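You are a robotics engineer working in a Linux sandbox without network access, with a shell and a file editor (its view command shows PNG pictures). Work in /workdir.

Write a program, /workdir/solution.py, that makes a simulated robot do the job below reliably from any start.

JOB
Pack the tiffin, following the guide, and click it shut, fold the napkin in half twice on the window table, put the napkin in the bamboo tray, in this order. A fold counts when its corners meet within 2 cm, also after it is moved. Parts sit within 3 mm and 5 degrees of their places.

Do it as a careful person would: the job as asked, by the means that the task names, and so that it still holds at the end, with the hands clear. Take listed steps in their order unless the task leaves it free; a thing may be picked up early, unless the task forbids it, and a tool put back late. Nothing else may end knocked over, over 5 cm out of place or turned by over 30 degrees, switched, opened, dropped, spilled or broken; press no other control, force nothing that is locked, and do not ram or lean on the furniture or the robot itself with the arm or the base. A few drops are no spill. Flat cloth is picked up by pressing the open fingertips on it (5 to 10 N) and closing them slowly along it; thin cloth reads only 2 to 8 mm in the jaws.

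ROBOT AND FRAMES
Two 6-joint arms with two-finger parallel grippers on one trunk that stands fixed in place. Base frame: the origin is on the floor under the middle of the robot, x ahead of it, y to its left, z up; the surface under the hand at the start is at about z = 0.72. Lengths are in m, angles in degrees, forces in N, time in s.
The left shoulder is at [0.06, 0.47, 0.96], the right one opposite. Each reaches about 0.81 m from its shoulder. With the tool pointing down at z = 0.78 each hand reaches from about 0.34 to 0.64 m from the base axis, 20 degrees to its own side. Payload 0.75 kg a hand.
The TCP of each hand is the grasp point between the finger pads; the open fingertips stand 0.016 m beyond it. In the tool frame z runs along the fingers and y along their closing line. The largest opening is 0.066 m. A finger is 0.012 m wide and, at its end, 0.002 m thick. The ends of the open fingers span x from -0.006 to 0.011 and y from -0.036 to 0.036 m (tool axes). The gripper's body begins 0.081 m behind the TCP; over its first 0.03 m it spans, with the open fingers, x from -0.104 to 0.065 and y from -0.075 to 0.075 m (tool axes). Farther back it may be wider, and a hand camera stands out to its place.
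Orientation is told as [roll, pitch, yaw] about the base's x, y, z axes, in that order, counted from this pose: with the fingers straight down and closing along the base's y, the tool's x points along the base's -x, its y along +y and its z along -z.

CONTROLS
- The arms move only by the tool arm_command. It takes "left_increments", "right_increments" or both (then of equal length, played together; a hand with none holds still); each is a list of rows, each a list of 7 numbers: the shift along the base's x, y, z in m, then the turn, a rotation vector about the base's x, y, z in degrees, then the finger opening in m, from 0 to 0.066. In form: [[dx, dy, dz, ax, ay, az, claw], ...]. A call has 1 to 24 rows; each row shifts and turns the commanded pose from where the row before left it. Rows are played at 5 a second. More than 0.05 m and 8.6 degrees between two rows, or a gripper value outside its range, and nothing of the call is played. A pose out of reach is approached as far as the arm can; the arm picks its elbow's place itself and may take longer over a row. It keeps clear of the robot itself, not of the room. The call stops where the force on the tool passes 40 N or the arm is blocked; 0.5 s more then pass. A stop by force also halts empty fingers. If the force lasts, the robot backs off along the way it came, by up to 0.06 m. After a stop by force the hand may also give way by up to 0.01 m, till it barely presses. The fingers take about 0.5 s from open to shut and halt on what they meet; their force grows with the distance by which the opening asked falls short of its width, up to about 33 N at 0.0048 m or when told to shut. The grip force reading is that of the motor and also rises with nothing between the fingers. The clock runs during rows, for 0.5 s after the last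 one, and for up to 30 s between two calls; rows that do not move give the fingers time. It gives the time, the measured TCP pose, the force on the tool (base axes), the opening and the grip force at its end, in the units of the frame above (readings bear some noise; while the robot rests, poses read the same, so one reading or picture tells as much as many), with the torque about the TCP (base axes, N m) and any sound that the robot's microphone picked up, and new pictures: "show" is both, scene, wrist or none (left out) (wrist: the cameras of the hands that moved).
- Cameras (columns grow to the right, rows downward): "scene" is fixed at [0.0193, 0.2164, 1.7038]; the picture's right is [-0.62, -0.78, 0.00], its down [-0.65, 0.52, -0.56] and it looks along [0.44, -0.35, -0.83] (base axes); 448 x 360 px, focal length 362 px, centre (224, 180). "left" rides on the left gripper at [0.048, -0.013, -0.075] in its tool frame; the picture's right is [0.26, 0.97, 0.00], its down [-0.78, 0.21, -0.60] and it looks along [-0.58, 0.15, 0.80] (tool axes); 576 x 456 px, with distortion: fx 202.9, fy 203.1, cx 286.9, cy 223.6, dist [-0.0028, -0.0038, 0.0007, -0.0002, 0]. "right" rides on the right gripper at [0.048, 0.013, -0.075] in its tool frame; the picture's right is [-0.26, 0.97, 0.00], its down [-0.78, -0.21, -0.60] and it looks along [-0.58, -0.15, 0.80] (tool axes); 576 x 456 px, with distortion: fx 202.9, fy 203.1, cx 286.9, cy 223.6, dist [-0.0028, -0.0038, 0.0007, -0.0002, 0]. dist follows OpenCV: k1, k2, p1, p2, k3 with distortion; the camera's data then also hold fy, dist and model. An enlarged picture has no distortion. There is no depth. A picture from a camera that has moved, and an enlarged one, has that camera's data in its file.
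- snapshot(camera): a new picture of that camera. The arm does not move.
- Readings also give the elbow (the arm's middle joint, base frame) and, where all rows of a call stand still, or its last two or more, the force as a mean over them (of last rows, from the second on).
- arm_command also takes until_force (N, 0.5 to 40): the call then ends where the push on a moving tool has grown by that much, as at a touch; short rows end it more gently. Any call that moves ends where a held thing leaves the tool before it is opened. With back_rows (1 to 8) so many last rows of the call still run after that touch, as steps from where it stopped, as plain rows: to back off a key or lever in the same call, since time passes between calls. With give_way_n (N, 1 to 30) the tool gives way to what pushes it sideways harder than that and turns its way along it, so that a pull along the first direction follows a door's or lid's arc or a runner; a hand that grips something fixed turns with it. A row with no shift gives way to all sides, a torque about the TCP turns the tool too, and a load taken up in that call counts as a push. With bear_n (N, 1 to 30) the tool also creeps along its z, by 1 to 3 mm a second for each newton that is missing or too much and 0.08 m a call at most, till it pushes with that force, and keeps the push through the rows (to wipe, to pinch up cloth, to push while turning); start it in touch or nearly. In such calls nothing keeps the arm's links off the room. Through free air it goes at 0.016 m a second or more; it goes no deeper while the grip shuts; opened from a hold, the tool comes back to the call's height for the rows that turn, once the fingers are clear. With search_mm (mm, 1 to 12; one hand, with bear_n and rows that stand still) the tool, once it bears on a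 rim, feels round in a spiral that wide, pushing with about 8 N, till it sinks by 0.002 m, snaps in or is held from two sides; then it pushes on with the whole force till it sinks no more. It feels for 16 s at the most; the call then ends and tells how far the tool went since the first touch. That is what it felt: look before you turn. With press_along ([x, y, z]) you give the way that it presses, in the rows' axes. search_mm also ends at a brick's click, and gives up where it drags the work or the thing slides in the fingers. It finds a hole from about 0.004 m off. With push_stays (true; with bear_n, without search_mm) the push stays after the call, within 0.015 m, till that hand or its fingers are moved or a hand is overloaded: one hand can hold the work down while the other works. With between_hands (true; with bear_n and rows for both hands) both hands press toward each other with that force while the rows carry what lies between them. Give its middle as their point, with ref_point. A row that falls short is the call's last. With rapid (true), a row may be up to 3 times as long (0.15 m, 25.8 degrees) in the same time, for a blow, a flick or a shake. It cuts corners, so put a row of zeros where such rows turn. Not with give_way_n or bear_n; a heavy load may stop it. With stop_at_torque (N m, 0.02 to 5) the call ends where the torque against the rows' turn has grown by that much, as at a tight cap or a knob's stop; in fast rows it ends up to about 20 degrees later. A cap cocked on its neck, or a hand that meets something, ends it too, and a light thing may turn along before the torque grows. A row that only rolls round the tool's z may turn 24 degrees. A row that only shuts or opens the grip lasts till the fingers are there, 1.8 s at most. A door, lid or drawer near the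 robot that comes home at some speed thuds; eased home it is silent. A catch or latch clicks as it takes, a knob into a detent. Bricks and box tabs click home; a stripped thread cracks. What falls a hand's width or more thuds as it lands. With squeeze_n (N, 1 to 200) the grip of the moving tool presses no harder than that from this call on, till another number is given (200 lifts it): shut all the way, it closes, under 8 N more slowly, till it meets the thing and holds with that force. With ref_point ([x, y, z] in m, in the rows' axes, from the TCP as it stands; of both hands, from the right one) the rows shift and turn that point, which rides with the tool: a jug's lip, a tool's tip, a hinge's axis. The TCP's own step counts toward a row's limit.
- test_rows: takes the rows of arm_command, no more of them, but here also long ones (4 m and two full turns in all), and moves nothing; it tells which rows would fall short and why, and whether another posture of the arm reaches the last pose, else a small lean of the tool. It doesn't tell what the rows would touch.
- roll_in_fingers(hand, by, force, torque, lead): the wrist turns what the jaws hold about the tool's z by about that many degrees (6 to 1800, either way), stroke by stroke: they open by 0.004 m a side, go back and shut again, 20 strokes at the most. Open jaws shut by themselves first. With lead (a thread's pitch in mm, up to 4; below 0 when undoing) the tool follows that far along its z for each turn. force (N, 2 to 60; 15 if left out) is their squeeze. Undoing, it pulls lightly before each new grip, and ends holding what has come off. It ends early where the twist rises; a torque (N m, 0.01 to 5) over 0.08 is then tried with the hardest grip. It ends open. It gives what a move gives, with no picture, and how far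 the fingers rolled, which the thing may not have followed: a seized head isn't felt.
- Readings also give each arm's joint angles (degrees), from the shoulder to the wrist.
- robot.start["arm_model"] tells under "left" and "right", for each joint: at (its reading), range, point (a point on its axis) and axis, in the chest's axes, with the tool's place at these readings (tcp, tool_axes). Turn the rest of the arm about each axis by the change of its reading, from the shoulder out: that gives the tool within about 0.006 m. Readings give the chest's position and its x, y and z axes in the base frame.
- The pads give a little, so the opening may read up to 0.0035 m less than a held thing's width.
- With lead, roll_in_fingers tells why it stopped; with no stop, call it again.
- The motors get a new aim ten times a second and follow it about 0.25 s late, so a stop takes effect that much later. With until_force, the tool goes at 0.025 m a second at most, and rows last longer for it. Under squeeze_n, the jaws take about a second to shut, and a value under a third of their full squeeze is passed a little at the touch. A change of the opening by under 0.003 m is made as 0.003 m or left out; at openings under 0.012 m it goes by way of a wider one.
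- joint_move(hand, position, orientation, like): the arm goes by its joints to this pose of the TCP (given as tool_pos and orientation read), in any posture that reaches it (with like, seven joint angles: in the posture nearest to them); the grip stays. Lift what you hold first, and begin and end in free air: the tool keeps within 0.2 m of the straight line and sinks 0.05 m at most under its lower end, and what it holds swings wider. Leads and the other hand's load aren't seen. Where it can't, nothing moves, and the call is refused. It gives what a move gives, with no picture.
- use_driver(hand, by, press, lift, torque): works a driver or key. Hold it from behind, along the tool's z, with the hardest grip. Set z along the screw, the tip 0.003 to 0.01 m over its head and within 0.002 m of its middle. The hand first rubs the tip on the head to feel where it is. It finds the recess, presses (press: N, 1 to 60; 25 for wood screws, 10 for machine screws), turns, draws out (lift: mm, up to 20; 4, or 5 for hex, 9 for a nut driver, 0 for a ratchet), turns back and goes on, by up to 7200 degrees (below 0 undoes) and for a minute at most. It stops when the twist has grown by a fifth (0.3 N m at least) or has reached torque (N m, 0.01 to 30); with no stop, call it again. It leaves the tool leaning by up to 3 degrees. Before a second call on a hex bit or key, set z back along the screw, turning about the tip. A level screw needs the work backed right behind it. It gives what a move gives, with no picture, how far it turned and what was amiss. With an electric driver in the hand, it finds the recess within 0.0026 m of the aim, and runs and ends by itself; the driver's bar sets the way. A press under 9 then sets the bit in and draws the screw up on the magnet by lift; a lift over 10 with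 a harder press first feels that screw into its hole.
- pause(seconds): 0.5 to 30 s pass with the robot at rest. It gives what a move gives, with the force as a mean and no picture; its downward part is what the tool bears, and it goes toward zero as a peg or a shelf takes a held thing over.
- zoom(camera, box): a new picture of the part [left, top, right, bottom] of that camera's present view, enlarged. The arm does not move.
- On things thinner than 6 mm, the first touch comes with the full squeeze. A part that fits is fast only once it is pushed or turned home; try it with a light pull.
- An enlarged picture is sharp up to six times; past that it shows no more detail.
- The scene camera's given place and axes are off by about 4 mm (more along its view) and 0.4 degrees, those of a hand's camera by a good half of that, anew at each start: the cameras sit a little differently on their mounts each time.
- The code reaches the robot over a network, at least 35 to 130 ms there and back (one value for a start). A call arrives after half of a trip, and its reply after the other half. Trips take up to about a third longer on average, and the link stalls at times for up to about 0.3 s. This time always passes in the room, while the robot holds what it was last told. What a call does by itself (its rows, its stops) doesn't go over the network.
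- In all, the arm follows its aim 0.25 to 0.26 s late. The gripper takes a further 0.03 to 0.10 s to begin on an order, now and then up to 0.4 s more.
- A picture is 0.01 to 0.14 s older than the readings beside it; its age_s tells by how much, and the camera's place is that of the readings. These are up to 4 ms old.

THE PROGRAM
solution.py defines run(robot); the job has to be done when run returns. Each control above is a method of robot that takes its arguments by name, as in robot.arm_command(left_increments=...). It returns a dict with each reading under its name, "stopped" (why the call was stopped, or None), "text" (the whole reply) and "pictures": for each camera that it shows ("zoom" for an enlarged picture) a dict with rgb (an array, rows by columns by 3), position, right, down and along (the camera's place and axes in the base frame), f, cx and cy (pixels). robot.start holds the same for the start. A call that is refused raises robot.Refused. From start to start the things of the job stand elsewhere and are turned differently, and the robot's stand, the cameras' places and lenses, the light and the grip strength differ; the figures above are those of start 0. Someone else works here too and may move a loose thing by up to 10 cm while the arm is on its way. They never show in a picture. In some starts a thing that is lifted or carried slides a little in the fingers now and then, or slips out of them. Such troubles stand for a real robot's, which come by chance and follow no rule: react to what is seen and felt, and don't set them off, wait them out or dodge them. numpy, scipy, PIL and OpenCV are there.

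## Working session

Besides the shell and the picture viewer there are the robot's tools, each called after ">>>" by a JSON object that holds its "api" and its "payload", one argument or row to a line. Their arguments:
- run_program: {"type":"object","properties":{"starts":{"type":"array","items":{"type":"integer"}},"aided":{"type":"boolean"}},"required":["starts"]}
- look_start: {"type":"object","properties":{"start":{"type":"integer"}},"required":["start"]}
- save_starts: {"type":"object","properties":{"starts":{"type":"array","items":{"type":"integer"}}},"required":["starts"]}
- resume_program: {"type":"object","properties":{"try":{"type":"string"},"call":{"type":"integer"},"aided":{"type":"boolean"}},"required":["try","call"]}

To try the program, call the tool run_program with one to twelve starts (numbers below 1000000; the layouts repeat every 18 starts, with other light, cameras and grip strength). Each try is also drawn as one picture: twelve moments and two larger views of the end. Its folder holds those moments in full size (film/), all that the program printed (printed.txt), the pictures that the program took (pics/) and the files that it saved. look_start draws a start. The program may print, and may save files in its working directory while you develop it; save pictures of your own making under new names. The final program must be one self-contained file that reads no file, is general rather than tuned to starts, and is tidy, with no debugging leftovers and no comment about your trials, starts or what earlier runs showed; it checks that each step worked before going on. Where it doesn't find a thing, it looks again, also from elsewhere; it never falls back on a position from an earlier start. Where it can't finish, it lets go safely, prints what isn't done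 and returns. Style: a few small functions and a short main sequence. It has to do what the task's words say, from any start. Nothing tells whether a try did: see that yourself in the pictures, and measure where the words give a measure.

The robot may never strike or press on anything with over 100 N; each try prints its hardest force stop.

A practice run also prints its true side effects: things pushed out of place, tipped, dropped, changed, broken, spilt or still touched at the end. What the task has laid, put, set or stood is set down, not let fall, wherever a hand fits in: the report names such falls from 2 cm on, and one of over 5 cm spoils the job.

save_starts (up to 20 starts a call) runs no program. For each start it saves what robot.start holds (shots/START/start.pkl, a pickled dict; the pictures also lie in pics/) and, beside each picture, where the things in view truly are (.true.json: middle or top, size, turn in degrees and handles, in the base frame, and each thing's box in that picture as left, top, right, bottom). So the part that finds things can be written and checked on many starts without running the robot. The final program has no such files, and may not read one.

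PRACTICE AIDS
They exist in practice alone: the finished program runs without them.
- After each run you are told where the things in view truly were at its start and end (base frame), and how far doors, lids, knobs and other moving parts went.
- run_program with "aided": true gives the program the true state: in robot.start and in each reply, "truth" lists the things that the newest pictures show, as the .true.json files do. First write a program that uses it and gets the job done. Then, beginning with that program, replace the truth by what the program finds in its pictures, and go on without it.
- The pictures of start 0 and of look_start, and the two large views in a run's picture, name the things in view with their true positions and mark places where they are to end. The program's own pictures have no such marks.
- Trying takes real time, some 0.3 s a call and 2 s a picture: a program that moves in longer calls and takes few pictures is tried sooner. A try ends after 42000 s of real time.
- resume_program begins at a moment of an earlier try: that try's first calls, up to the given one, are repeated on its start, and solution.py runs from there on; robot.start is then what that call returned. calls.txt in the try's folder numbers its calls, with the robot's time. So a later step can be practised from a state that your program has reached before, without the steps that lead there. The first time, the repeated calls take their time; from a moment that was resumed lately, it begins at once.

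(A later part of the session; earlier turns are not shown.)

View /workdir/v/a.png

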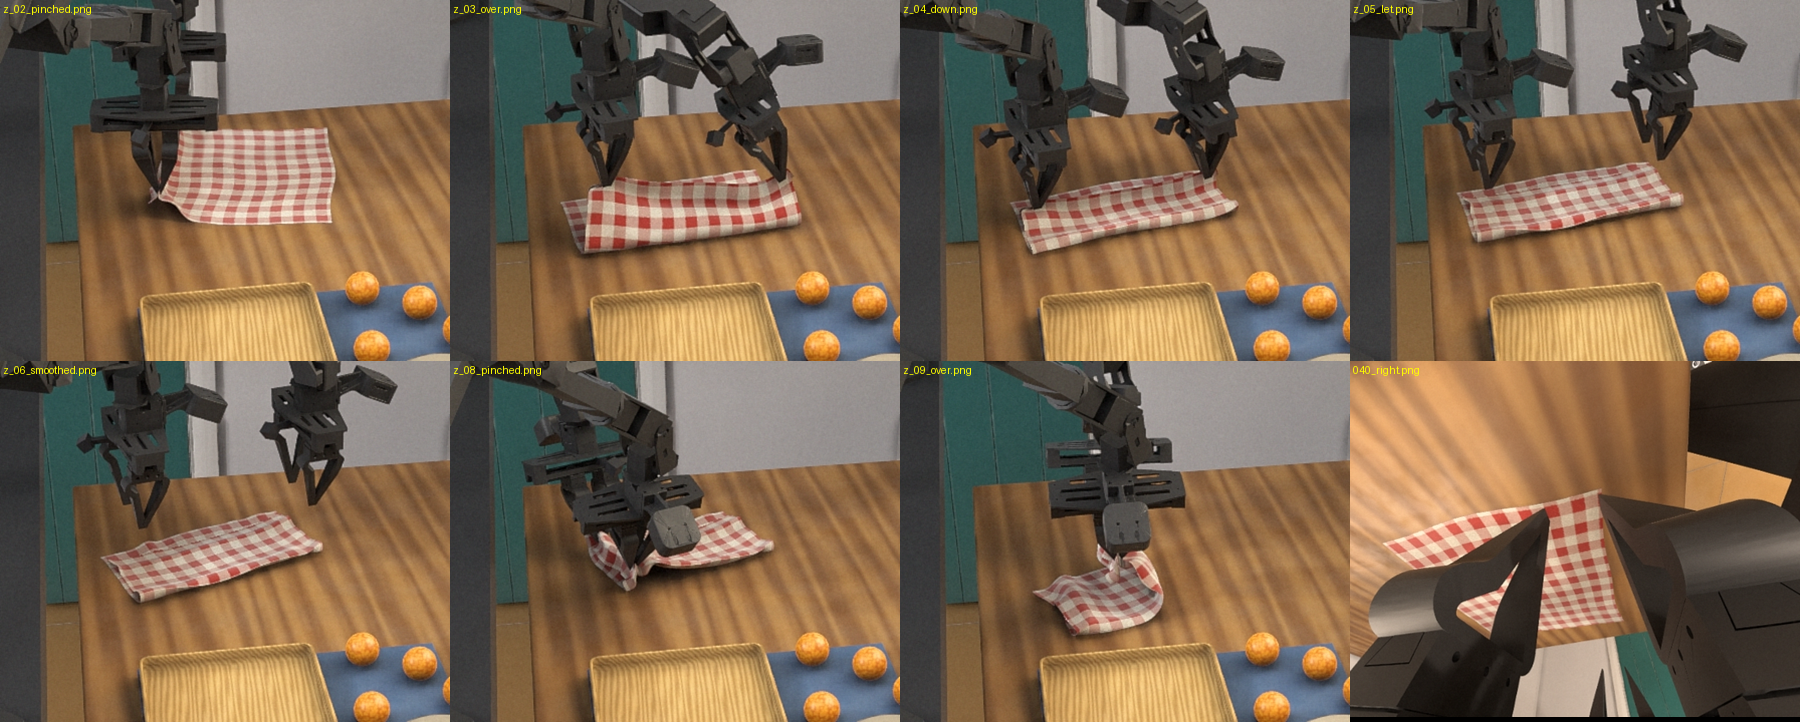

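```bash
cd /workdir && cp src/70_napkin.py old/70_napkin_A2.py && cp old/70_napkin_B.py src/70_napkin.py
python3 - <<'E'
a=open('src/20_arm.py').read()
a=a.replace('''        reply = arms[0].robot.arm_command(**increments, **options)
        if reply["stopped"]:
            break''','''        reply = arms[0].robot.arm_command(**increments, **options)
        reply["short"] = "out of reach" in reply["text"]
        if reply["stopped"] or reply["short"]:
            break''')
a=a.replace("q[2] > 0.55","q[2] > 0.7")
open('src/20_arm.py','w').write(a)
E
cat > t9.py <<'E'
def errs(d,ahead,flip):
    d.look(d.L); c=corners(d); side=np.cross(UP,ahead); out=[]
    for a,b in d.pairs:
        e=(c[a]-c[b])*flip; out.append(np.round(np.array([-e@ahead,e@side,-e[2]])*1e3).astype(int).tolist())
    return out
def run(robot):
    d=Dev(robot); L,R=d.L,d.R; hook(d); globals()['DEBUG']=lambda t:None; globals()['nap']=lambda *a:None
    real=print; globals()['print']=lambda *a: None if str(a[0]).strip() in('spots','corners','calib','calibL') else real(*a)
    L.move(P(.3,.2,.95)); d.calib(); R.move(P(.3,-.45,.95),hand_pose(0)); calibL(d); edge=d.board[0]-.22
    if DRY: box=(P(.4,.07,.72),P(.26,.26,0),0.1); globals()['edge_middle']=lambda a,g,i:g; d.look=lambda *a,**k:0; d.scene=d.look
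    else: box=survey(L,R,edge)
    if gap(box[0]+.115*heading(box[2]-np.pi/2),R.shoulder)>.58:
        slide_napkin(L,box[0],P(max(.39,edge+.17),.07,TABLE_Z)-box[0]); box=survey(L,R,edge)
    def pose(arm, tip, angle): return arm.reaching(tip, angle + np.pi / 2, angle + np.pi / 2 if tip[2] < TABLE_Z + 0.04 else None)
    (middle, sides, first), signs = box, {L: 1, R: -1}; across = heading(first + np.pi / 2); opening=.04
    guesses = {arm: middle + sign * sides[1] / 2 * across for arm, sign in signs.items()}
    L.opening = R.opening = opening
    for height in (0.2, 0.1): settle({arm: pose(arm, guesses[arm] + height * UP, first) for arm in signs}, height / 8)
    spots = {arm: edge_middle(arm, guesses[arm], -sign * across) - sign * .014 * across for arm, sign in signs.items()}
    c=corners(d); o=np.argsort(-c[:,1]); d.pairs=[sorted(p,key=lambda k:c[k,0]) for p in (o[:2],o[2:])]
    for height in (0.035, 0.014): settle({arm: pose(arm, spots[arm] + height * UP, first) for arm in signs}, height / 8)
    squeeze(signs, heading(first), 0.0, 9); settle({arm: (arm.pos + 0.02 * UP, arm.rot) for arm in signs}, 0.006)
    span=gap(L.tip,R.tip)-.003; H=.11
    sweep({a:[pose(a,a.tip+.14*UP,first)] for a in signs})
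    now=[(H+.015,H-.005),(.03,.022),(0,.014)]; slack=[(H-.01,H-.005),(.06,H-.028),(.03,.05),(0,.016)]
    for name,end,ang,lean,pl in [('now',P(.36,.03,.72),180,0,now),('slack',P(.36,.03,.72),180,0,slack),
          ('trail',P(.42,.03,.72),180,.7,now[:1]+[(.03,.028),(0,.022)]),('trailslack',P(.42,.03,.72),180,.7,slack[:3]+[(0,.022)]),('now',P(.36,.03,.72),180,0,now),
          ('Tnow',P(.39,.075,.72),105,None,now),('Tslack',P(.39,.075,.72),105,None,slack),('Tnow',P(.39,.075,.72),105,None,now),('Tslack',P(.39,.075,.72),105,None,slack)]:
        ahead=heading(D(ang)); last=wrap(D(ang),np.pi)
        def poses(back,h):
            t={a:end-back*ahead+s*span/2*heading(last+np.pi/2)+h*UP for a,s in signs.items()}
            return {a:pose(a,t[a],last) if lean is None else a.reaching(t[a],np.pi/2,0.0,lean) for a in signs}
        def go(pl,step=.012):
            w=[poses(*p) for p in pl]; sweep({a:[x[a] for x in w] for a in signs},step)
        sweep({a:[(a.pos+(H+.035+TABLE_Z-a.tip[2])*UP*1.0,a.rot)] for a in signs})
        go([(pl[0][0]+.02,H+.035)],.025); e0=errs(d,ahead,1); go(pl); print(name,'hang',e0,'laid',errs(d,ahead,1))
        d.scene(P(.4,.02,.76),.22)
    let_go(signs,ahead,lambda a,t:pose(a,t,last)); print('released',errs(d,ahead,1),d.true('napkin')[0]['top_z'])
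    survey(L,R,edge); d.save(); print('T',R.reply['t'],(corners(d)*1e3).round().tolist())
DRY='dry' in __import__('sys').argv[0]
E
cat t_common.py t9.py > t.py; ./build.sh t.py; python3 dry.py 3 2>&1 | tail -12 | cut -c1-150
```

```text
    G['run'](r); print('dry ok',r.t,r.calls)
    ~~~~~~~~^^^
  File "solution.py", line 832, in run
    else: box=survey(L,R,edge)
              ~~~~~~^^^^^^^^^^
  File "solution.py", line 640, in survey
    box = Cloth([overview(left.robot, centre, 0.33)], centre, 0.33).box()
                 ~~~~~~~~^^^^^^^^^^^^^^^^^^^^^^^^^^
  File "solution.py", line 348, in overview
    return View(robot.zoom(camera="scene", box=[float(side) for side in box])["pictures"]["zoom"])
                ~~~~~~~~~~~~~~~~~~~~~~~~~~~~~~~~~~~~~~~~~~~~~~~~~~~~~~~~~~~~~~~~~~~~~~~~~^^^^^^^^
KeyError: 'zoom'
```

```bash
cd /workdir; ls; ls src runs | head -80
```

```text
T0.pkl
__pycache__
a.py
an1.py
an2.py
an3.py
an4.py
an5.py
an6.py
an7.py
an8.py
build.sh
data
dev.py
dry.py
fit0.pkl
fit0.py
head0.py
kin.py
lib.py
mont.py
off.py
old
pics
plot.py
runs
shots
solution.py
src
start0
t.py
t1.py
t10.py
t2.py
t3.py
t4.py
t5.py
t6.py
t7.py
t8.py
t9.py
t_collect.py
t_common.py
t_nap.py
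tdry.py
v
runs:
002_start14
003_start0
004_start12
005_start12
006_start3
007_start2
008_start14
008_start22
008_start26
008_start27
008_start35
009_start3
010_start3
011_start0
012_start14
013_start14
014_start14
015_start14
016_start14
017_start0
018_start0
019_start0
020_start0
021_start0
022_start0
023_start0
024_start0
025_start0
025_start14
025_start2
025_start3
026_start0
027_start14
028_start14
028_start5
029_start10
029_start14
029_start3
029_start5
030_start10
030_start3
030_start5
031_start5
032_start10
032_start14
032_start3
032_start5

src:
10_head.py
20_arm.py
30_view.py
40_calib.py
50_things.py
70_napkin.py
```

```bash
cd /workdir; cat src/10_head.py src/20_arm.py
```

```text
"""Pack the tiffin, fold the napkin twice and lay it in the bamboo tray."""
import cv2
import numpy as np
from scipy.ndimage import map_coordinates
from scipy.optimize import least_squares
from scipy.spatial.transform import Rotation

TABLE_Z, BOARD_Z, TRAY_FLOOR = 0.720, 0.729, 0.733
BOARD_HALF = np.array([0.165, 0.300])
OPEN = 0.066
TIP = np.array([0.004, 0.0, 0.016])            # the fingertips' middle, in tool axes
UP = np.array([0.0, 0.0, 1.0])
DOWN_POSE = np.diag([-1.0, 1.0, -1.0])


class Trouble(Exception):
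    """A step that cannot be finished."""


# ---------------------------------------------------------------- geometry

def turn(vector):
    return Rotation.from_rotvec(vector).as_matrix()


def turn_between(a, b):
    """The rotation vector, in base axes, that takes orientation a to b."""
    return Rotation.from_matrix(b @ a.T).as_rotvec()


def heading(angle):
    return np.array([np.cos(angle), np.sin(angle), 0.0])


def bearing(vector):
    return np.arctan2(vector[1], vector[0])


def wrap(angle, period=2 * np.pi):
    return (angle + period / 2) % period - period / 2


def unit(v):
    return v / np.linalg.norm(v, axis=-1, keepdims=True)


def limited(vector, most):
    return vector * most / max(most, np.linalg.norm(vector))


def at(point, z):
    return np.array([point[0], point[1], z])


def gap(a, b):
    """The distance between two points on the plan."""
    return float(np.hypot(a[0] - b[0], a[1] - b[1]))


def hand_pose(yaw, lean=0.0, toward=0.0):
    """Fingers down, turned by yaw; their tips then swung by lean toward a bearing."""
    return turn(lean * np.cross(heading(toward), UP)) @ turn(yaw * UP) @ DOWN_POSE



def tip_pose(tip, rot):
    """The pose of the TCP that puts the fingertips at tip."""
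    return tip - rot @ TIP, rot

# ---------------------------------------------------------------- arms

class Arm:
    """One arm. Poses are true ones: the readings corrected by the calibrated joint offsets."""
    JOINTS = [0, 1, 3, 4, 5, 6]
    FRICTION = np.radians([0.27, 0.60, 0.42, 0.12, 0.18, 0.22])   # command lead that starts a joint

    def __init__(self, robot, side):
        self.robot, self.side = robot, side
        model, chest = robot.start["arm_model"][side], np.array(robot.start["chest position"])
        self.zero = np.radians(model["at"])[self.JOINTS]
        self.limits = np.radians(model["range"])[self.JOINTS]
        self.points = np.array(model["point"])[self.JOINTS] + chest
        self.axes = unit(np.array(model["axis"])[self.JOINTS])
        self.tcp = np.array(model["tcp"]) + chest
        self.tool = Rotation.from_matrix(np.transpose(model["tool_axes"])).as_matrix()
        self.shoulder = self.points[1]
        self.offsets, self.mount, self.lead = np.zeros(6), np.zeros(6), np.zeros(6)
        self.opening = OPEN
        self.read(robot.start)

    def forward(self, q):
        """Tool position, orientation and Jacobian at joint angles q."""
        rot, shift, axes, points = np.eye(3), np.zeros(3), [], []
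        for axis, point, step in zip(self.axes, self.points, turn(self.axes * (q - self.zero)[:, None])):
            axes.append(rot @ axis)
            points.append(rot @ point + shift)
            shift, rot = rot @ (point - step @ point) + shift, rot @ step
        pos = rot @ self.tcp + shift
        return pos, rot @ self.tool, np.hstack([np.cross(axes, pos - points), axes]).T

    def inverse(self, pos, rot, q):
        for _ in range(30):
            p, r, jac = self.forward(q)
            error = np.r_[pos - p, turn_between(r, rot)]
            if np.abs(error).max() < 2e-5:
                return q
            step = np.linalg.solve(jac.T @ jac + 1e-5 * np.eye(6), jac.T @ error)
            q = q + step / max(1.0, np.abs(step).max() / 0.4)
        return None

    def read(self, reply):
        self.reply = reply
        rot = Rotation.from_euler("xyz", reply[f"{self.side}_orientation"], degrees=True).as_matrix()
        q = np.radians(reply[f"{self.side}_joint angles"])[self.JOINTS]
        pos, model_rot, jac = self.forward(q)
        error = np.r_[reply[f"{self.side}_tool_pos"] - pos, turn_between(model_rot, rot @ DOWN_POSE)]
        weight = np.array([1, 1, 1, 0.1, 0.1, 0.1])
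        self.q = q + np.linalg.lstsq(np.vstack([jac * weight[:, None], 0.1 * np.eye(6)]),
                                     np.r_[error * weight, np.zeros(6)], rcond=None)[0]
        self.width = reply[f"{self.side}_width"]
        self.force = np.array(reply[f"{self.side}_ft_force"])

    @property
    def pos(self):
        return self.forward(self.q + self.offsets)[0]

    @property
    def rot(self):
        return self.forward(self.q + self.offsets)[1]

    @property
    def tip(self):
        """The middle between the fingertips."""
        return self.pos + self.rot @ TIP

    def trace(self, poses, q=None):
        """Joint readings along a list of poses, or None if the arm cannot follow them."""
        path = [(self.q if q is None else q) + self.offsets]
        for pos, rot in poses:
            path.append(self.inverse(pos, rot, path[-1]))
            if path[-1] is None or (np.abs(path[-1] - self.limits.T) < 0.03).any():
                return None
        return np.array(path[1:]) - self.offsets

    def line(self, pos, rot, step=0.03):
        """Poses on the straight way from here to a pose; the wrist rolls the way that its range allows."""
        p, r = self.pos, self.rot
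        goal = self.posture(pos, rot)
        roll = 0.0 if goal is None else (goal - self.q - self.offsets)[5] * (self.axes[5] @ self.tool[:, 2])
        spin = turn_between(r @ turn(roll * UP), rot)
        angle = np.linalg.norm(spin + roll * r[:, 2]) if abs(roll) < 0.3 else np.linalg.norm(spin) + abs(roll)
        count = int(max(np.linalg.norm(pos - p) / step, angle / np.radians(7))) + 1
        return [(p + (pos - p) * k, turn(spin * k) @ r @ turn(roll * k * UP)) for k in np.arange(1, count + 1) / count]

    def posture(self, pos, rot, margin=0.03):
        """The joint angles, elbow up, that reach a pose with this much to spare; or None."""
        q = np.array([0.0, 0.3, 1.5, 0.0, 1.2, 0.0])
        q[0] = self.axes[0, 2] * bearing(pos - 0.2 * rot[:, 2] - self.shoulder)
        _, near, jac = self.forward(q)
        q[5] = turn_between(near, rot) @ jac[3:, 5]
        q = self.inverse(pos, rot, q)
        if q is None:
            return None
        q[5] = wrap(q[5])
        inside = (q > self.limits[:, 0] + margin).all() and (q < self.limits[:, 1] - margin).all()
        return q if inside else None

    def reaching(self, tip, yaw, toward=None, least=0.0):
        """The pose with the fingertips at tip, leaning toward a bearing no more than the reach asks."""
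        toward = bearing(tip - self.shoulder) if toward is None else toward
        for lean in np.arange(least, 1.0, 0.04):
            pos, rot = tip_pose(tip, hand_pose(yaw, lean, toward))
            q = self.posture(pos, rot, margin=0.12)
            if q is not None and q[2] > 0.7:
                break
        return pos, rot

    def rows(self, path):
        """Increments along a joint path, each joint led by its friction; and the last aim."""
        last, rows = self.q, []
        pos, rot, _ = self.forward(last + self.lead)
        for q in path:
            self.lead = np.clip(self.lead + 8 * (q - last), -self.FRICTION, self.FRICTION)
            p, r, _ = self.forward(q + self.lead)
            shift, spin = limited(p - pos, 0.049), limited(turn_between(rot, r), 0.148)
            rows.append([*shift, *np.degrees(spin), self.opening])
            last, pos, rot = q, pos + shift, turn(spin) @ rot
        return rows, last + self.lead

    def follow(self, poses, **options):
        return follow({self: poses}, **options)

    def move(self, pos, rot=None, step=0.03, within=None, **options):
        """Go straight to a pose; with `within`, correct until the TCP is that near."""
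        rot = self.rot if rot is None else rot
        self.follow(self.line(pos, rot, step), **options)
        for _ in range(6 if within else 0):
            if self.reply["stopped"] or np.linalg.norm(self.pos - pos) < within:
                break
            self.follow(self.line(pos, rot, step))
        return self.reply

    def grip(self, opening, rows=1, **options):
        """Take the fingers to an opening in so many rows."""
        start, self.opening = min(self.width, OPEN), opening
        return play({self: [[0] * 6 + [w] for w in np.linspace(start, opening, rows + 1)[1:]]}, **options)


def play(rows, **options):
    """Play the rows of one arm, or of both at once."""
    arms = list(rows)
    for first in range(0, len(rows[arms[0]]), 24):
        increments = {f"{arm.side}_increments": rows[arm][first:first + 24] for arm in arms}
        reply = arms[0].robot.arm_command(**increments, **options)
        reply["short"] = "out of reach" in reply["text"]
        if reply["stopped"] or reply["short"]:
            break
    for arm in arms:
        arm.read(reply)
    return reply


def follow(poses, **options):
    """Take one arm, or both in step, through closely spaced poses."""
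    plans = {}
    for arm, way in poses.items():
        path = arm.trace(way)
        if path is None:
            raise Trouble(f"the {arm.side} arm cannot reach {np.round(way[-1][0], 3)}")
        plans[arm] = arm.rows(path)
    reply = play({arm: rows for arm, (rows, _) in plans.items()}, **options)
    for arm, (_, aim) in plans.items():
        arm.lead = np.clip(aim - arm.q, -1.3 * arm.FRICTION, 1.3 * arm.FRICTION) * (not reply["stopped"])
    return reply


def sweep(ways, step=0.02):
    """Take one arm, or both in step, through poses that may lie far apart."""
    last, poses = [(arm.pos, arm.rot) for arm in ways], {arm: [] for arm in ways}
    for goals in zip(*ways.values()):
        legs = [(pos, rot, goal[0] - pos, turn_between(rot, goal[1])) for (pos, rot), goal in zip(last, goals)]
        count = 1 + int(max(max(np.linalg.norm(shift) / step, np.linalg.norm(spin) / 0.11) for *_, shift, spin in legs))
        for arm, (pos, rot, shift, spin) in zip(ways, legs):
            poses[arm] += [(pos + shift * k, turn(spin * k) @ rot) for k in np.arange(1, count + 1) / count]
        last = goals
    return follow(poses)


def settle(goals, within=0.002):
    """Bring one hand, or both, to rest at poses."""
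    for _ in range(5):
        sweep({arm: [goal] for arm, goal in goals.items()})
        if all(np.linalg.norm(arm.pos - pos) < within for arm, (pos, _) in goals.items()):
            break
```

```bash
cd /workdir; cat src/30_view.py src/40_calib.py src/50_things.py
```

```text
# ---------------------------------------------------------------- pictures

# One finger in tool axes, y counted outward from the jaw's face: its outline, and the
# three straight edges that the hand camera sees against the room.
FINGER_PARTS = ([(0.009, 0, 0.016), (-0.001, 0, 0.016), (0.009, 0.002, 0.016),
                 (-0.023, 0.004, -0.055), (0.019, 0.003, -0.036), (0.019, 0.021, -0.036)],
                [(0.026, 0.003, -0.041), (0.026, 0.028, -0.041), (-0.021, 0.004, -0.05), (0.026, 0.006, -0.06),
                 (0.026, 0.028, -0.06), (-0.018, 0.005, -0.078), (0.018, 0.028, -0.074)])
FINGER_EDGES = np.array([[(-0.0011, -0.0006, 0.0144), (-0.0209, 0.0045, -0.0447)],
                         [(0.0087, -0.0003, 0.0153), (-0.0005, -0.0007, 0.0144)],
                         [(0.0083, 0.0018, 0.0155), (0.0170, 0.0168, -0.0247)]])


def finger_points(points, side, width):
    return (np.asarray(points) + [0, width / 2, 0]) * [1, side, 1]


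class View:
    """A picture without distortion, and the true place of its camera."""

    def __init__(self, picture, arm=None):
        self.f, self.middle = picture["f"], np.array([picture["cx"], picture["cy"]]) - 0.5
        rgb = np.asarray(picture["rgb"], np.float32)
        if picture.get("dist") is not None:
            lens = [np.array([[self.f, 0, self.middle[0]], [0, fy, self.middle[1]], [0, 0, 1]])
                    for fy in (picture.get("fy", self.f), self.f)]
            rgb = cv2.undistort(rgb, lens[0], np.array(picture["dist"], float), None, lens[1])
        self.rgb = cv2.GaussianBlur(rgb, (0, 0), 0.7)
        self.pos = np.array(picture["position"], float)
        self.rot = Rotation.from_matrix(np.transpose([picture[k] for k in ("right", "down", "along")])).as_matrix()
        self.free = np.zeros(rgb.shape[:2], np.float32)
        self.free[3:-3, 3:-3] = 1
        self.layers = np.dstack([self.tints(), 0.5 * self.warmth(), 0.25 * np.log(self.light() + 20)])
        self.arm = arm
        if arm:
            self.q, self.width = arm.q, arm.width
            pos, rot, _ = arm.forward(self.q)
            self.seat = (self.pos - pos) @ rot, rot.T @ self.rot
            self.place(arm.offsets, arm.mount)
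            for side in (-1, 1):
                for part in FINGER_PARTS:
                    self.hide(self.from_tool(finger_points(part, side, self.width)), self.f / 50)

    def place(self, offsets, mount):
        self.tcp, self.tool, _ = self.arm.forward(self.q + offsets)
        self.pos = self.tcp + self.tool @ (self.seat[0] + mount[:3])
        self.rot = self.tool @ turn(mount[3:]) @ self.seat[1]

    def from_tool(self, points):
        return self.tcp + points @ self.tool.T

    def project(self, points):
        local = (points - self.pos) @ self.rot
        return self.f * local[..., :2] / np.maximum(local[..., 2:], 1e-3) + self.middle

    def ground(self, pixels, z):
        """Where the rays of these pixels meet the level z."""
        flat = (np.asarray(pixels) - self.middle) / self.f
        rays = np.concatenate([flat, np.ones_like(flat[..., :1])], -1) @ self.rot.T
        return self.pos + rays * (z - self.pos[2]) / np.minimum(rays[..., 2:], -1e-3)

    def hide(self, points, margin=0):
        """Mark what lies behind the hull of these points as not seen."""
        hull = cv2.convexHull(np.int32(np.clip(self.project(points), -3000, 3000)))
        cv2.fillConvexPoly(self.free, hull, 0)
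        cv2.polylines(self.free, [hull], True, 0, 1 + int(2 * margin))

    def light(self):
        return self.rgb.mean(2)

    def warmth(self):
        """From about -0.3 (the board) over 0 (steel) and 0.4 (wood) to 0.7 (a laddoo)."""
        return (self.rgb[..., 0] - self.rgb[..., 2]) / (self.rgb[..., 0] + self.rgb[..., 2] + 10)

    def tints(self):
        """Red against blue and green against both, in units of the light around."""
        red, green, blue = np.moveaxis(self.rgb, 2, 0)
        around = cv2.blur(self.light(), (31, 31)) + 30
        return np.dstack([(red - blue) / around, (2 * green - red - blue) / around])


def look(arm):
    """A new view from a hand's camera."""
    return View(arm.robot.snapshot(camera=arm.side)["pictures"][arm.side], arm)


def overview(robot, centre, half):
    """An enlarged view from the scene camera of what lies this near to a point."""
    scene = View(robot.start["pictures"]["scene"])
    pixels = scene.project(centre + half * np.array([heading(a) for a in np.arange(8) * np.pi / 4]))
    size = scene.rgb.shape[1::-1]
    box = [*np.clip(pixels.min(0), 0, size), *np.clip(pixels.max(0), 0, size)]
    return View(robot.zoom(camera="scene", box=[float(side) for side in box])["pictures"]["zoom"])


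def sample(image, pixels):
    """An image's values at pixels of any shape; zero outside it."""
    if image.ndim == 3:
        return np.stack([sample(image[..., k], pixels) for k in range(image.shape[2])], -1)
    return map_coordinates(image, [pixels[..., 1], pixels[..., 0]], order=1)


def normals(pixels, inside):
    """Unit normals of a convex outline in a picture, pointing away from a pixel inside."""
    along = np.gradient(pixels, axis=0)
    across = unit(along[:, ::-1] * [1, -1] + 1e-9)
    return across * np.sign(((pixels - inside) * across).sum(1, keepdims=True))


def find_edges(image, pixels, outward, reach, least):
    """The steepest step within reach of each pixel along its normal, and whether it is clear.

    A grey image has to rise outward; in an image of several layers any change counts.
    """
    steps = np.arange(-reach - 1.5, reach + 1.6, 0.5)
    profile = sample(image, pixels[:, None] + outward[:, None] * steps[:, None])
    rise = profile[:, 4:] - profile[:, :-4]
    if rise.ndim == 3:
        rise = np.linalg.norm(rise, axis=2)
    best, rows = rise[:, 1:-1].argmax(1) + 1, np.arange(len(pixels))
    before, peak, after = rise[rows, best - 1], rise[rows, best], rise[rows, best + 1]
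    shift = steps[best + 2] + 0.25 * (after - before) / np.maximum(2 * peak - before - after, 1e-6)
    clear = (peak > least) & (peak >= np.maximum(before, after))
    return pixels + outward * np.where(clear, shift, 0)[:, None], clear


def finger_marks(view, reach):
    """Points on the fingers' edges in tool axes, the pixels that show them, and their normals."""
    points, found, across, light = [], [], [], view.light()
    for side in (-1, 1):
        inside = view.project(view.from_tool(finger_points((0.002, 0.003, -0.005), side, view.width)))
        for (a, b), count in zip(FINGER_EDGES, (10, 4, 10)):
            edge = finger_points(a + (b - a) * np.linspace(0.2, 0.8, count)[:, None], side, view.width)
            pixels = view.project(view.from_tool(edge))
            outward = normals(pixels, inside)
            pixels, clear = find_edges(np.sqrt(light), pixels, outward, reach, 1.0)
            points.append(edge[clear]), found.append(pixels[clear]), across.append(outward[clear])
    return np.vstack(points), np.vstack(found), np.vstack(across)


# ---------------------------------------------------------------- calibration

class Plan:
    """A grid on the table; pictures are laid on it as seen from above."""

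    def __init__(self, centre, half, cell):
        half = np.broadcast_to(half, 2)
        self.cell = cell
        self.xy = np.stack(np.meshgrid(*[c + np.arange(-h, h, cell) for c, h in zip(centre, half)], indexing="ij"), -1)

    def lay(self, view, image, z):
        """An image on this grid at level z, and where the view really sees it."""
        pixels = np.float32(view.project(np.dstack([self.xy, np.full(self.xy.shape[:2], z)])))
        return [cv2.remap(np.float32(layer), pixels, None, cv2.INTER_LINEAR) for layer in (image, view.free)]

    def stencil(self, half, yaw=0.0):
        """Coordinates along and across a heading, on a patch of this grid."""
        steps = np.arange(-int(half / self.cell), int(half / self.cell) + 1) * self.cell
        x, y = np.meshgrid(steps, steps, indexing="ij")
        return x * np.cos(yaw) + y * np.sin(yaw), y * np.cos(yaw) - x * np.sin(yaw)

    def best(self, score):
        index = np.unravel_index(score.argmax(), score.shape)
        return self.xy[index], float(score[index])


def mean_under(image, shape):
    return cv2.filter2D(np.float32(image), -1, np.float32(shape / np.abs(shape).sum()), borderType=cv2.BORDER_CONSTANT)


def find_board(view):
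    """The board's x, y and turn, to a centimetre or so, or None."""
    plan, found = Plan((0.5, -0.3), (0.45, 0.8), 0.005), []
    warmth, seen = plan.lay(view, view.warmth(), BOARD_Z)
    blue = seen * (warmth < -0.12)
    for yaw in np.radians(np.arange(-30, 31, 2)):
        along, across = plan.stencil(0.4, yaw)
        beyond = np.maximum(np.abs(along) - BOARD_HALF[0], np.abs(across) - BOARD_HALF[1])
        score = mean_under(blue - 0.2 * seen * (warmth > 0.1), beyond < 0) - mean_under(blue, (beyond > 0) & (beyond < 0.04))
        xy, value = plan.best(score)
        found.append((value, *xy, yaw))
    return np.array(max(found)[1:]) if max(found)[0] > 0.1 else None


def on_board(board, points):
    return points @ turn(board[2] * UP).T + at(board, 0)


def board_marks(view, board, reach):
    """Points on the board's outline in its own axes, the pixels that show them, and their normals."""
    points, found, across = [], [], []
    warmth, tint, inside = view.warmth(), view.tints()[..., 0], view.project(at(board, BOARD_Z))
    camera = (view.pos - at(board, 0)) @ turn(board[2] * UP)
    for axis, side in ((0, -1), (0, 1), (1, -1), (1, 1)):
        along = np.arange(0.01 - BOARD_HALF[1 - axis], BOARD_HALF[1 - axis], 0.008)
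        edge = np.full((len(along), 3), TABLE_Z if side * camera[axis] > BOARD_HALF[axis] else BOARD_Z)
        edge[:, axis], edge[:, 1 - axis] = side * BOARD_HALF[axis], along
        pixels = view.project(on_board(board, edge))
        outward = normals(pixels, inside)
        pixels, clear = find_edges(np.clip(warmth, -0.15, 0.15) if reach > 8 else tint, pixels, outward, reach, 0.1)
        for step in (-5, -3, 3, 5):
            beside = pixels + step * outward
            clear &= (np.sign(step) * sample(warmth, beside) > 0.04) & (sample(view.free, beside) > 0.5)
        points.append(edge[clear]), found.append(pixels[clear]), across.append(outward[clear])
    return np.vstack(points), np.vstack(found), np.vstack(across)


def calibrate(arm, views, board, board_spread):
    """Fit the arm's joint offsets, its camera's mount and the board's place to the edges in these views."""
    spread = np.r_[np.radians([1.5, 1.5, 1.5, 3, 3, 3]), [0.002] * 3, [0.002] * 3, board_spread]
    first = np.r_[np.zeros(12), board]
    readings = [arm.forward(view.q)[0] for view in views]

    def misfit(x, marks):
        errors = [(x - first) / spread]
        for view, reading, (rim, fingers) in zip(views, readings, marks):
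            view.place(x[:6], x[6:12])
            errors.append((view.tcp - reading) / 0.006)
            for points, (_, pixels, outward) in ((on_board(x[12:], rim[0]), rim), (view.from_tool(fingers[0]), fingers)):
                miss = ((view.project(points) - pixels) * outward).sum(1)
                errors.append(miss / (1 + (miss / softness) ** 2) ** 0.25)
        return np.concatenate(errors)

    x = np.r_[arm.offsets, arm.mount, board]
    for reach in (30, 20, 12, 6, 3, 3):
        softness = reach / 8
        marks = [(board_marks(view, x[12:], reach), finger_marks(view, min(reach, 12))) for view in views]
        x = least_squares(misfit, x, x_scale=spread, args=(marks,), max_nfev=12).x
    errors = misfit(x, marks)
    arm.offsets, arm.mount = x[:6], x[6:12]
    return x[12:], sum(len(rim[0]) for rim, _ in marks), float(np.median(np.abs(errors)))


# ---------------------------------------------------------------- things

def ring(radius, z=0.0, count=72):
    angles = np.linspace(0, 2 * np.pi, count, endpoint=False)
    return np.c_[radius * np.cos(angles), radius * np.sin(angles), np.full(count, z)]


TIN_RADIUS, LADDOO_RADIUS = 0.056, 0.0185
# Per kind: the points whose hull is its outline, and how high their origin lies over its foot.
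SHAPES = {
    "yellow tin": (ring(TIN_RADIUS), 0.046),
    "red tin": (ring(TIN_RADIUS), 0.046),
    "green tin": (ring(TIN_RADIUS), 0.052),
    "lid": (ring(TIN_RADIUS), 0.009),
    "roti": (np.vstack([ring(0.012, end, 36)[:, [2, 0, 1]] * [1, 1, 0.85] for end in (-0.033, 0.033)]), 0.010),
    "laddoo": (np.vstack([ring(LADDOO_RADIUS * np.cos(a), LADDOO_RADIUS * np.sin(a), 40)
                          for a in np.linspace(-1.1, 1.5, 20)]), 0.0168),
}
RESTING = np.array([0.02, 0.02, 0.0007, 0.002, 0.002, 0.5])      # how far a first guess may be off
IN_HAND = np.array([0.01, 0.01, 0.01, 0.2, 0.2, 0.2])


class Thing:
    def __init__(self, kind, pos, rot=np.eye(3)):
        self.kind, self.pos, self.rot = kind, np.array(pos, float), rot
        self.body, self.height = SHAPES[kind]
        self.support = 0.0

    def points(self):
        return self.pos + self.body @ self.rot.T

    def outline(self, view, count=60):
        """Points spread evenly along its outline in a view: in its own axes, as pixels, their normals."""
        pixels = view.project(self.points())
        hull = cv2.convexHull(np.float32(pixels), returnPoints=False)[:, 0]
        hull = np.r_[hull, hull[0]]
        length = np.r_[0, np.cumsum(np.linalg.norm(np.diff(pixels[hull], axis=0), axis=1))]
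        marks = (np.arange(count) + 0.5) / count * length[-1]
        own = np.transpose([np.interp(marks, length, axis) for axis in self.body[hull].T])
        pixels = view.project(self.pos + own @ self.rot.T)
        return own, pixels, normals(pixels, view.project(self.pos))

    def marks(self, view, reach):
        """Its outline's points with a clear edge in reach; and how many are in sight at all."""
        own, pixels, outward = self.outline(view)
        seen = sample(view.free, pixels) > 0.5
        found, clear = find_edges(view.layers, pixels, outward, reach, 0.12)
        clear &= seen & (sample(view.free, found) > 0.5)
        return own[clear], found[clear], outward[clear], seen.sum()

    def fit(self, views, spread=RESTING, reach=0.006):
        """Move it onto the edges in these views; support tells what share of its outline they bear out."""
        pos, rot, x = self.pos, self.rot, np.zeros(6)

        def misses(x):
            self.pos, self.rot = pos + x[:3], turn(x[3:]) @ rot
            return np.concatenate([((view.project(self.pos + own @ self.rot.T) - found) * outward).sum(1)
                                   for view, (own, found, outward, _) in zip(views, marks)])

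        def misfit(x):
            miss = misses(x)
            return np.r_[miss / np.sqrt(1 + (miss / softness) ** 2), 0.7 * x / spread]

        scales = [view.f / np.linalg.norm(view.pos - pos) for view in views]
        for share in (1, 0.6, 0.3, 0.15, 0.15):
            marks = [self.marks(view, max(2.5, share * reach * scale)) for view, scale in zip(views, scales)]
            softness = max(0.8, share * reach * np.mean(scales) / 2)
            x = least_squares(misfit, x, x_scale=spread, max_nfev=8).x
        self.miss = misses(x)
        self.support = (np.abs(self.miss) < 1.0).sum() / max(25, sum(mark[3] for mark in marks))
        return self
```

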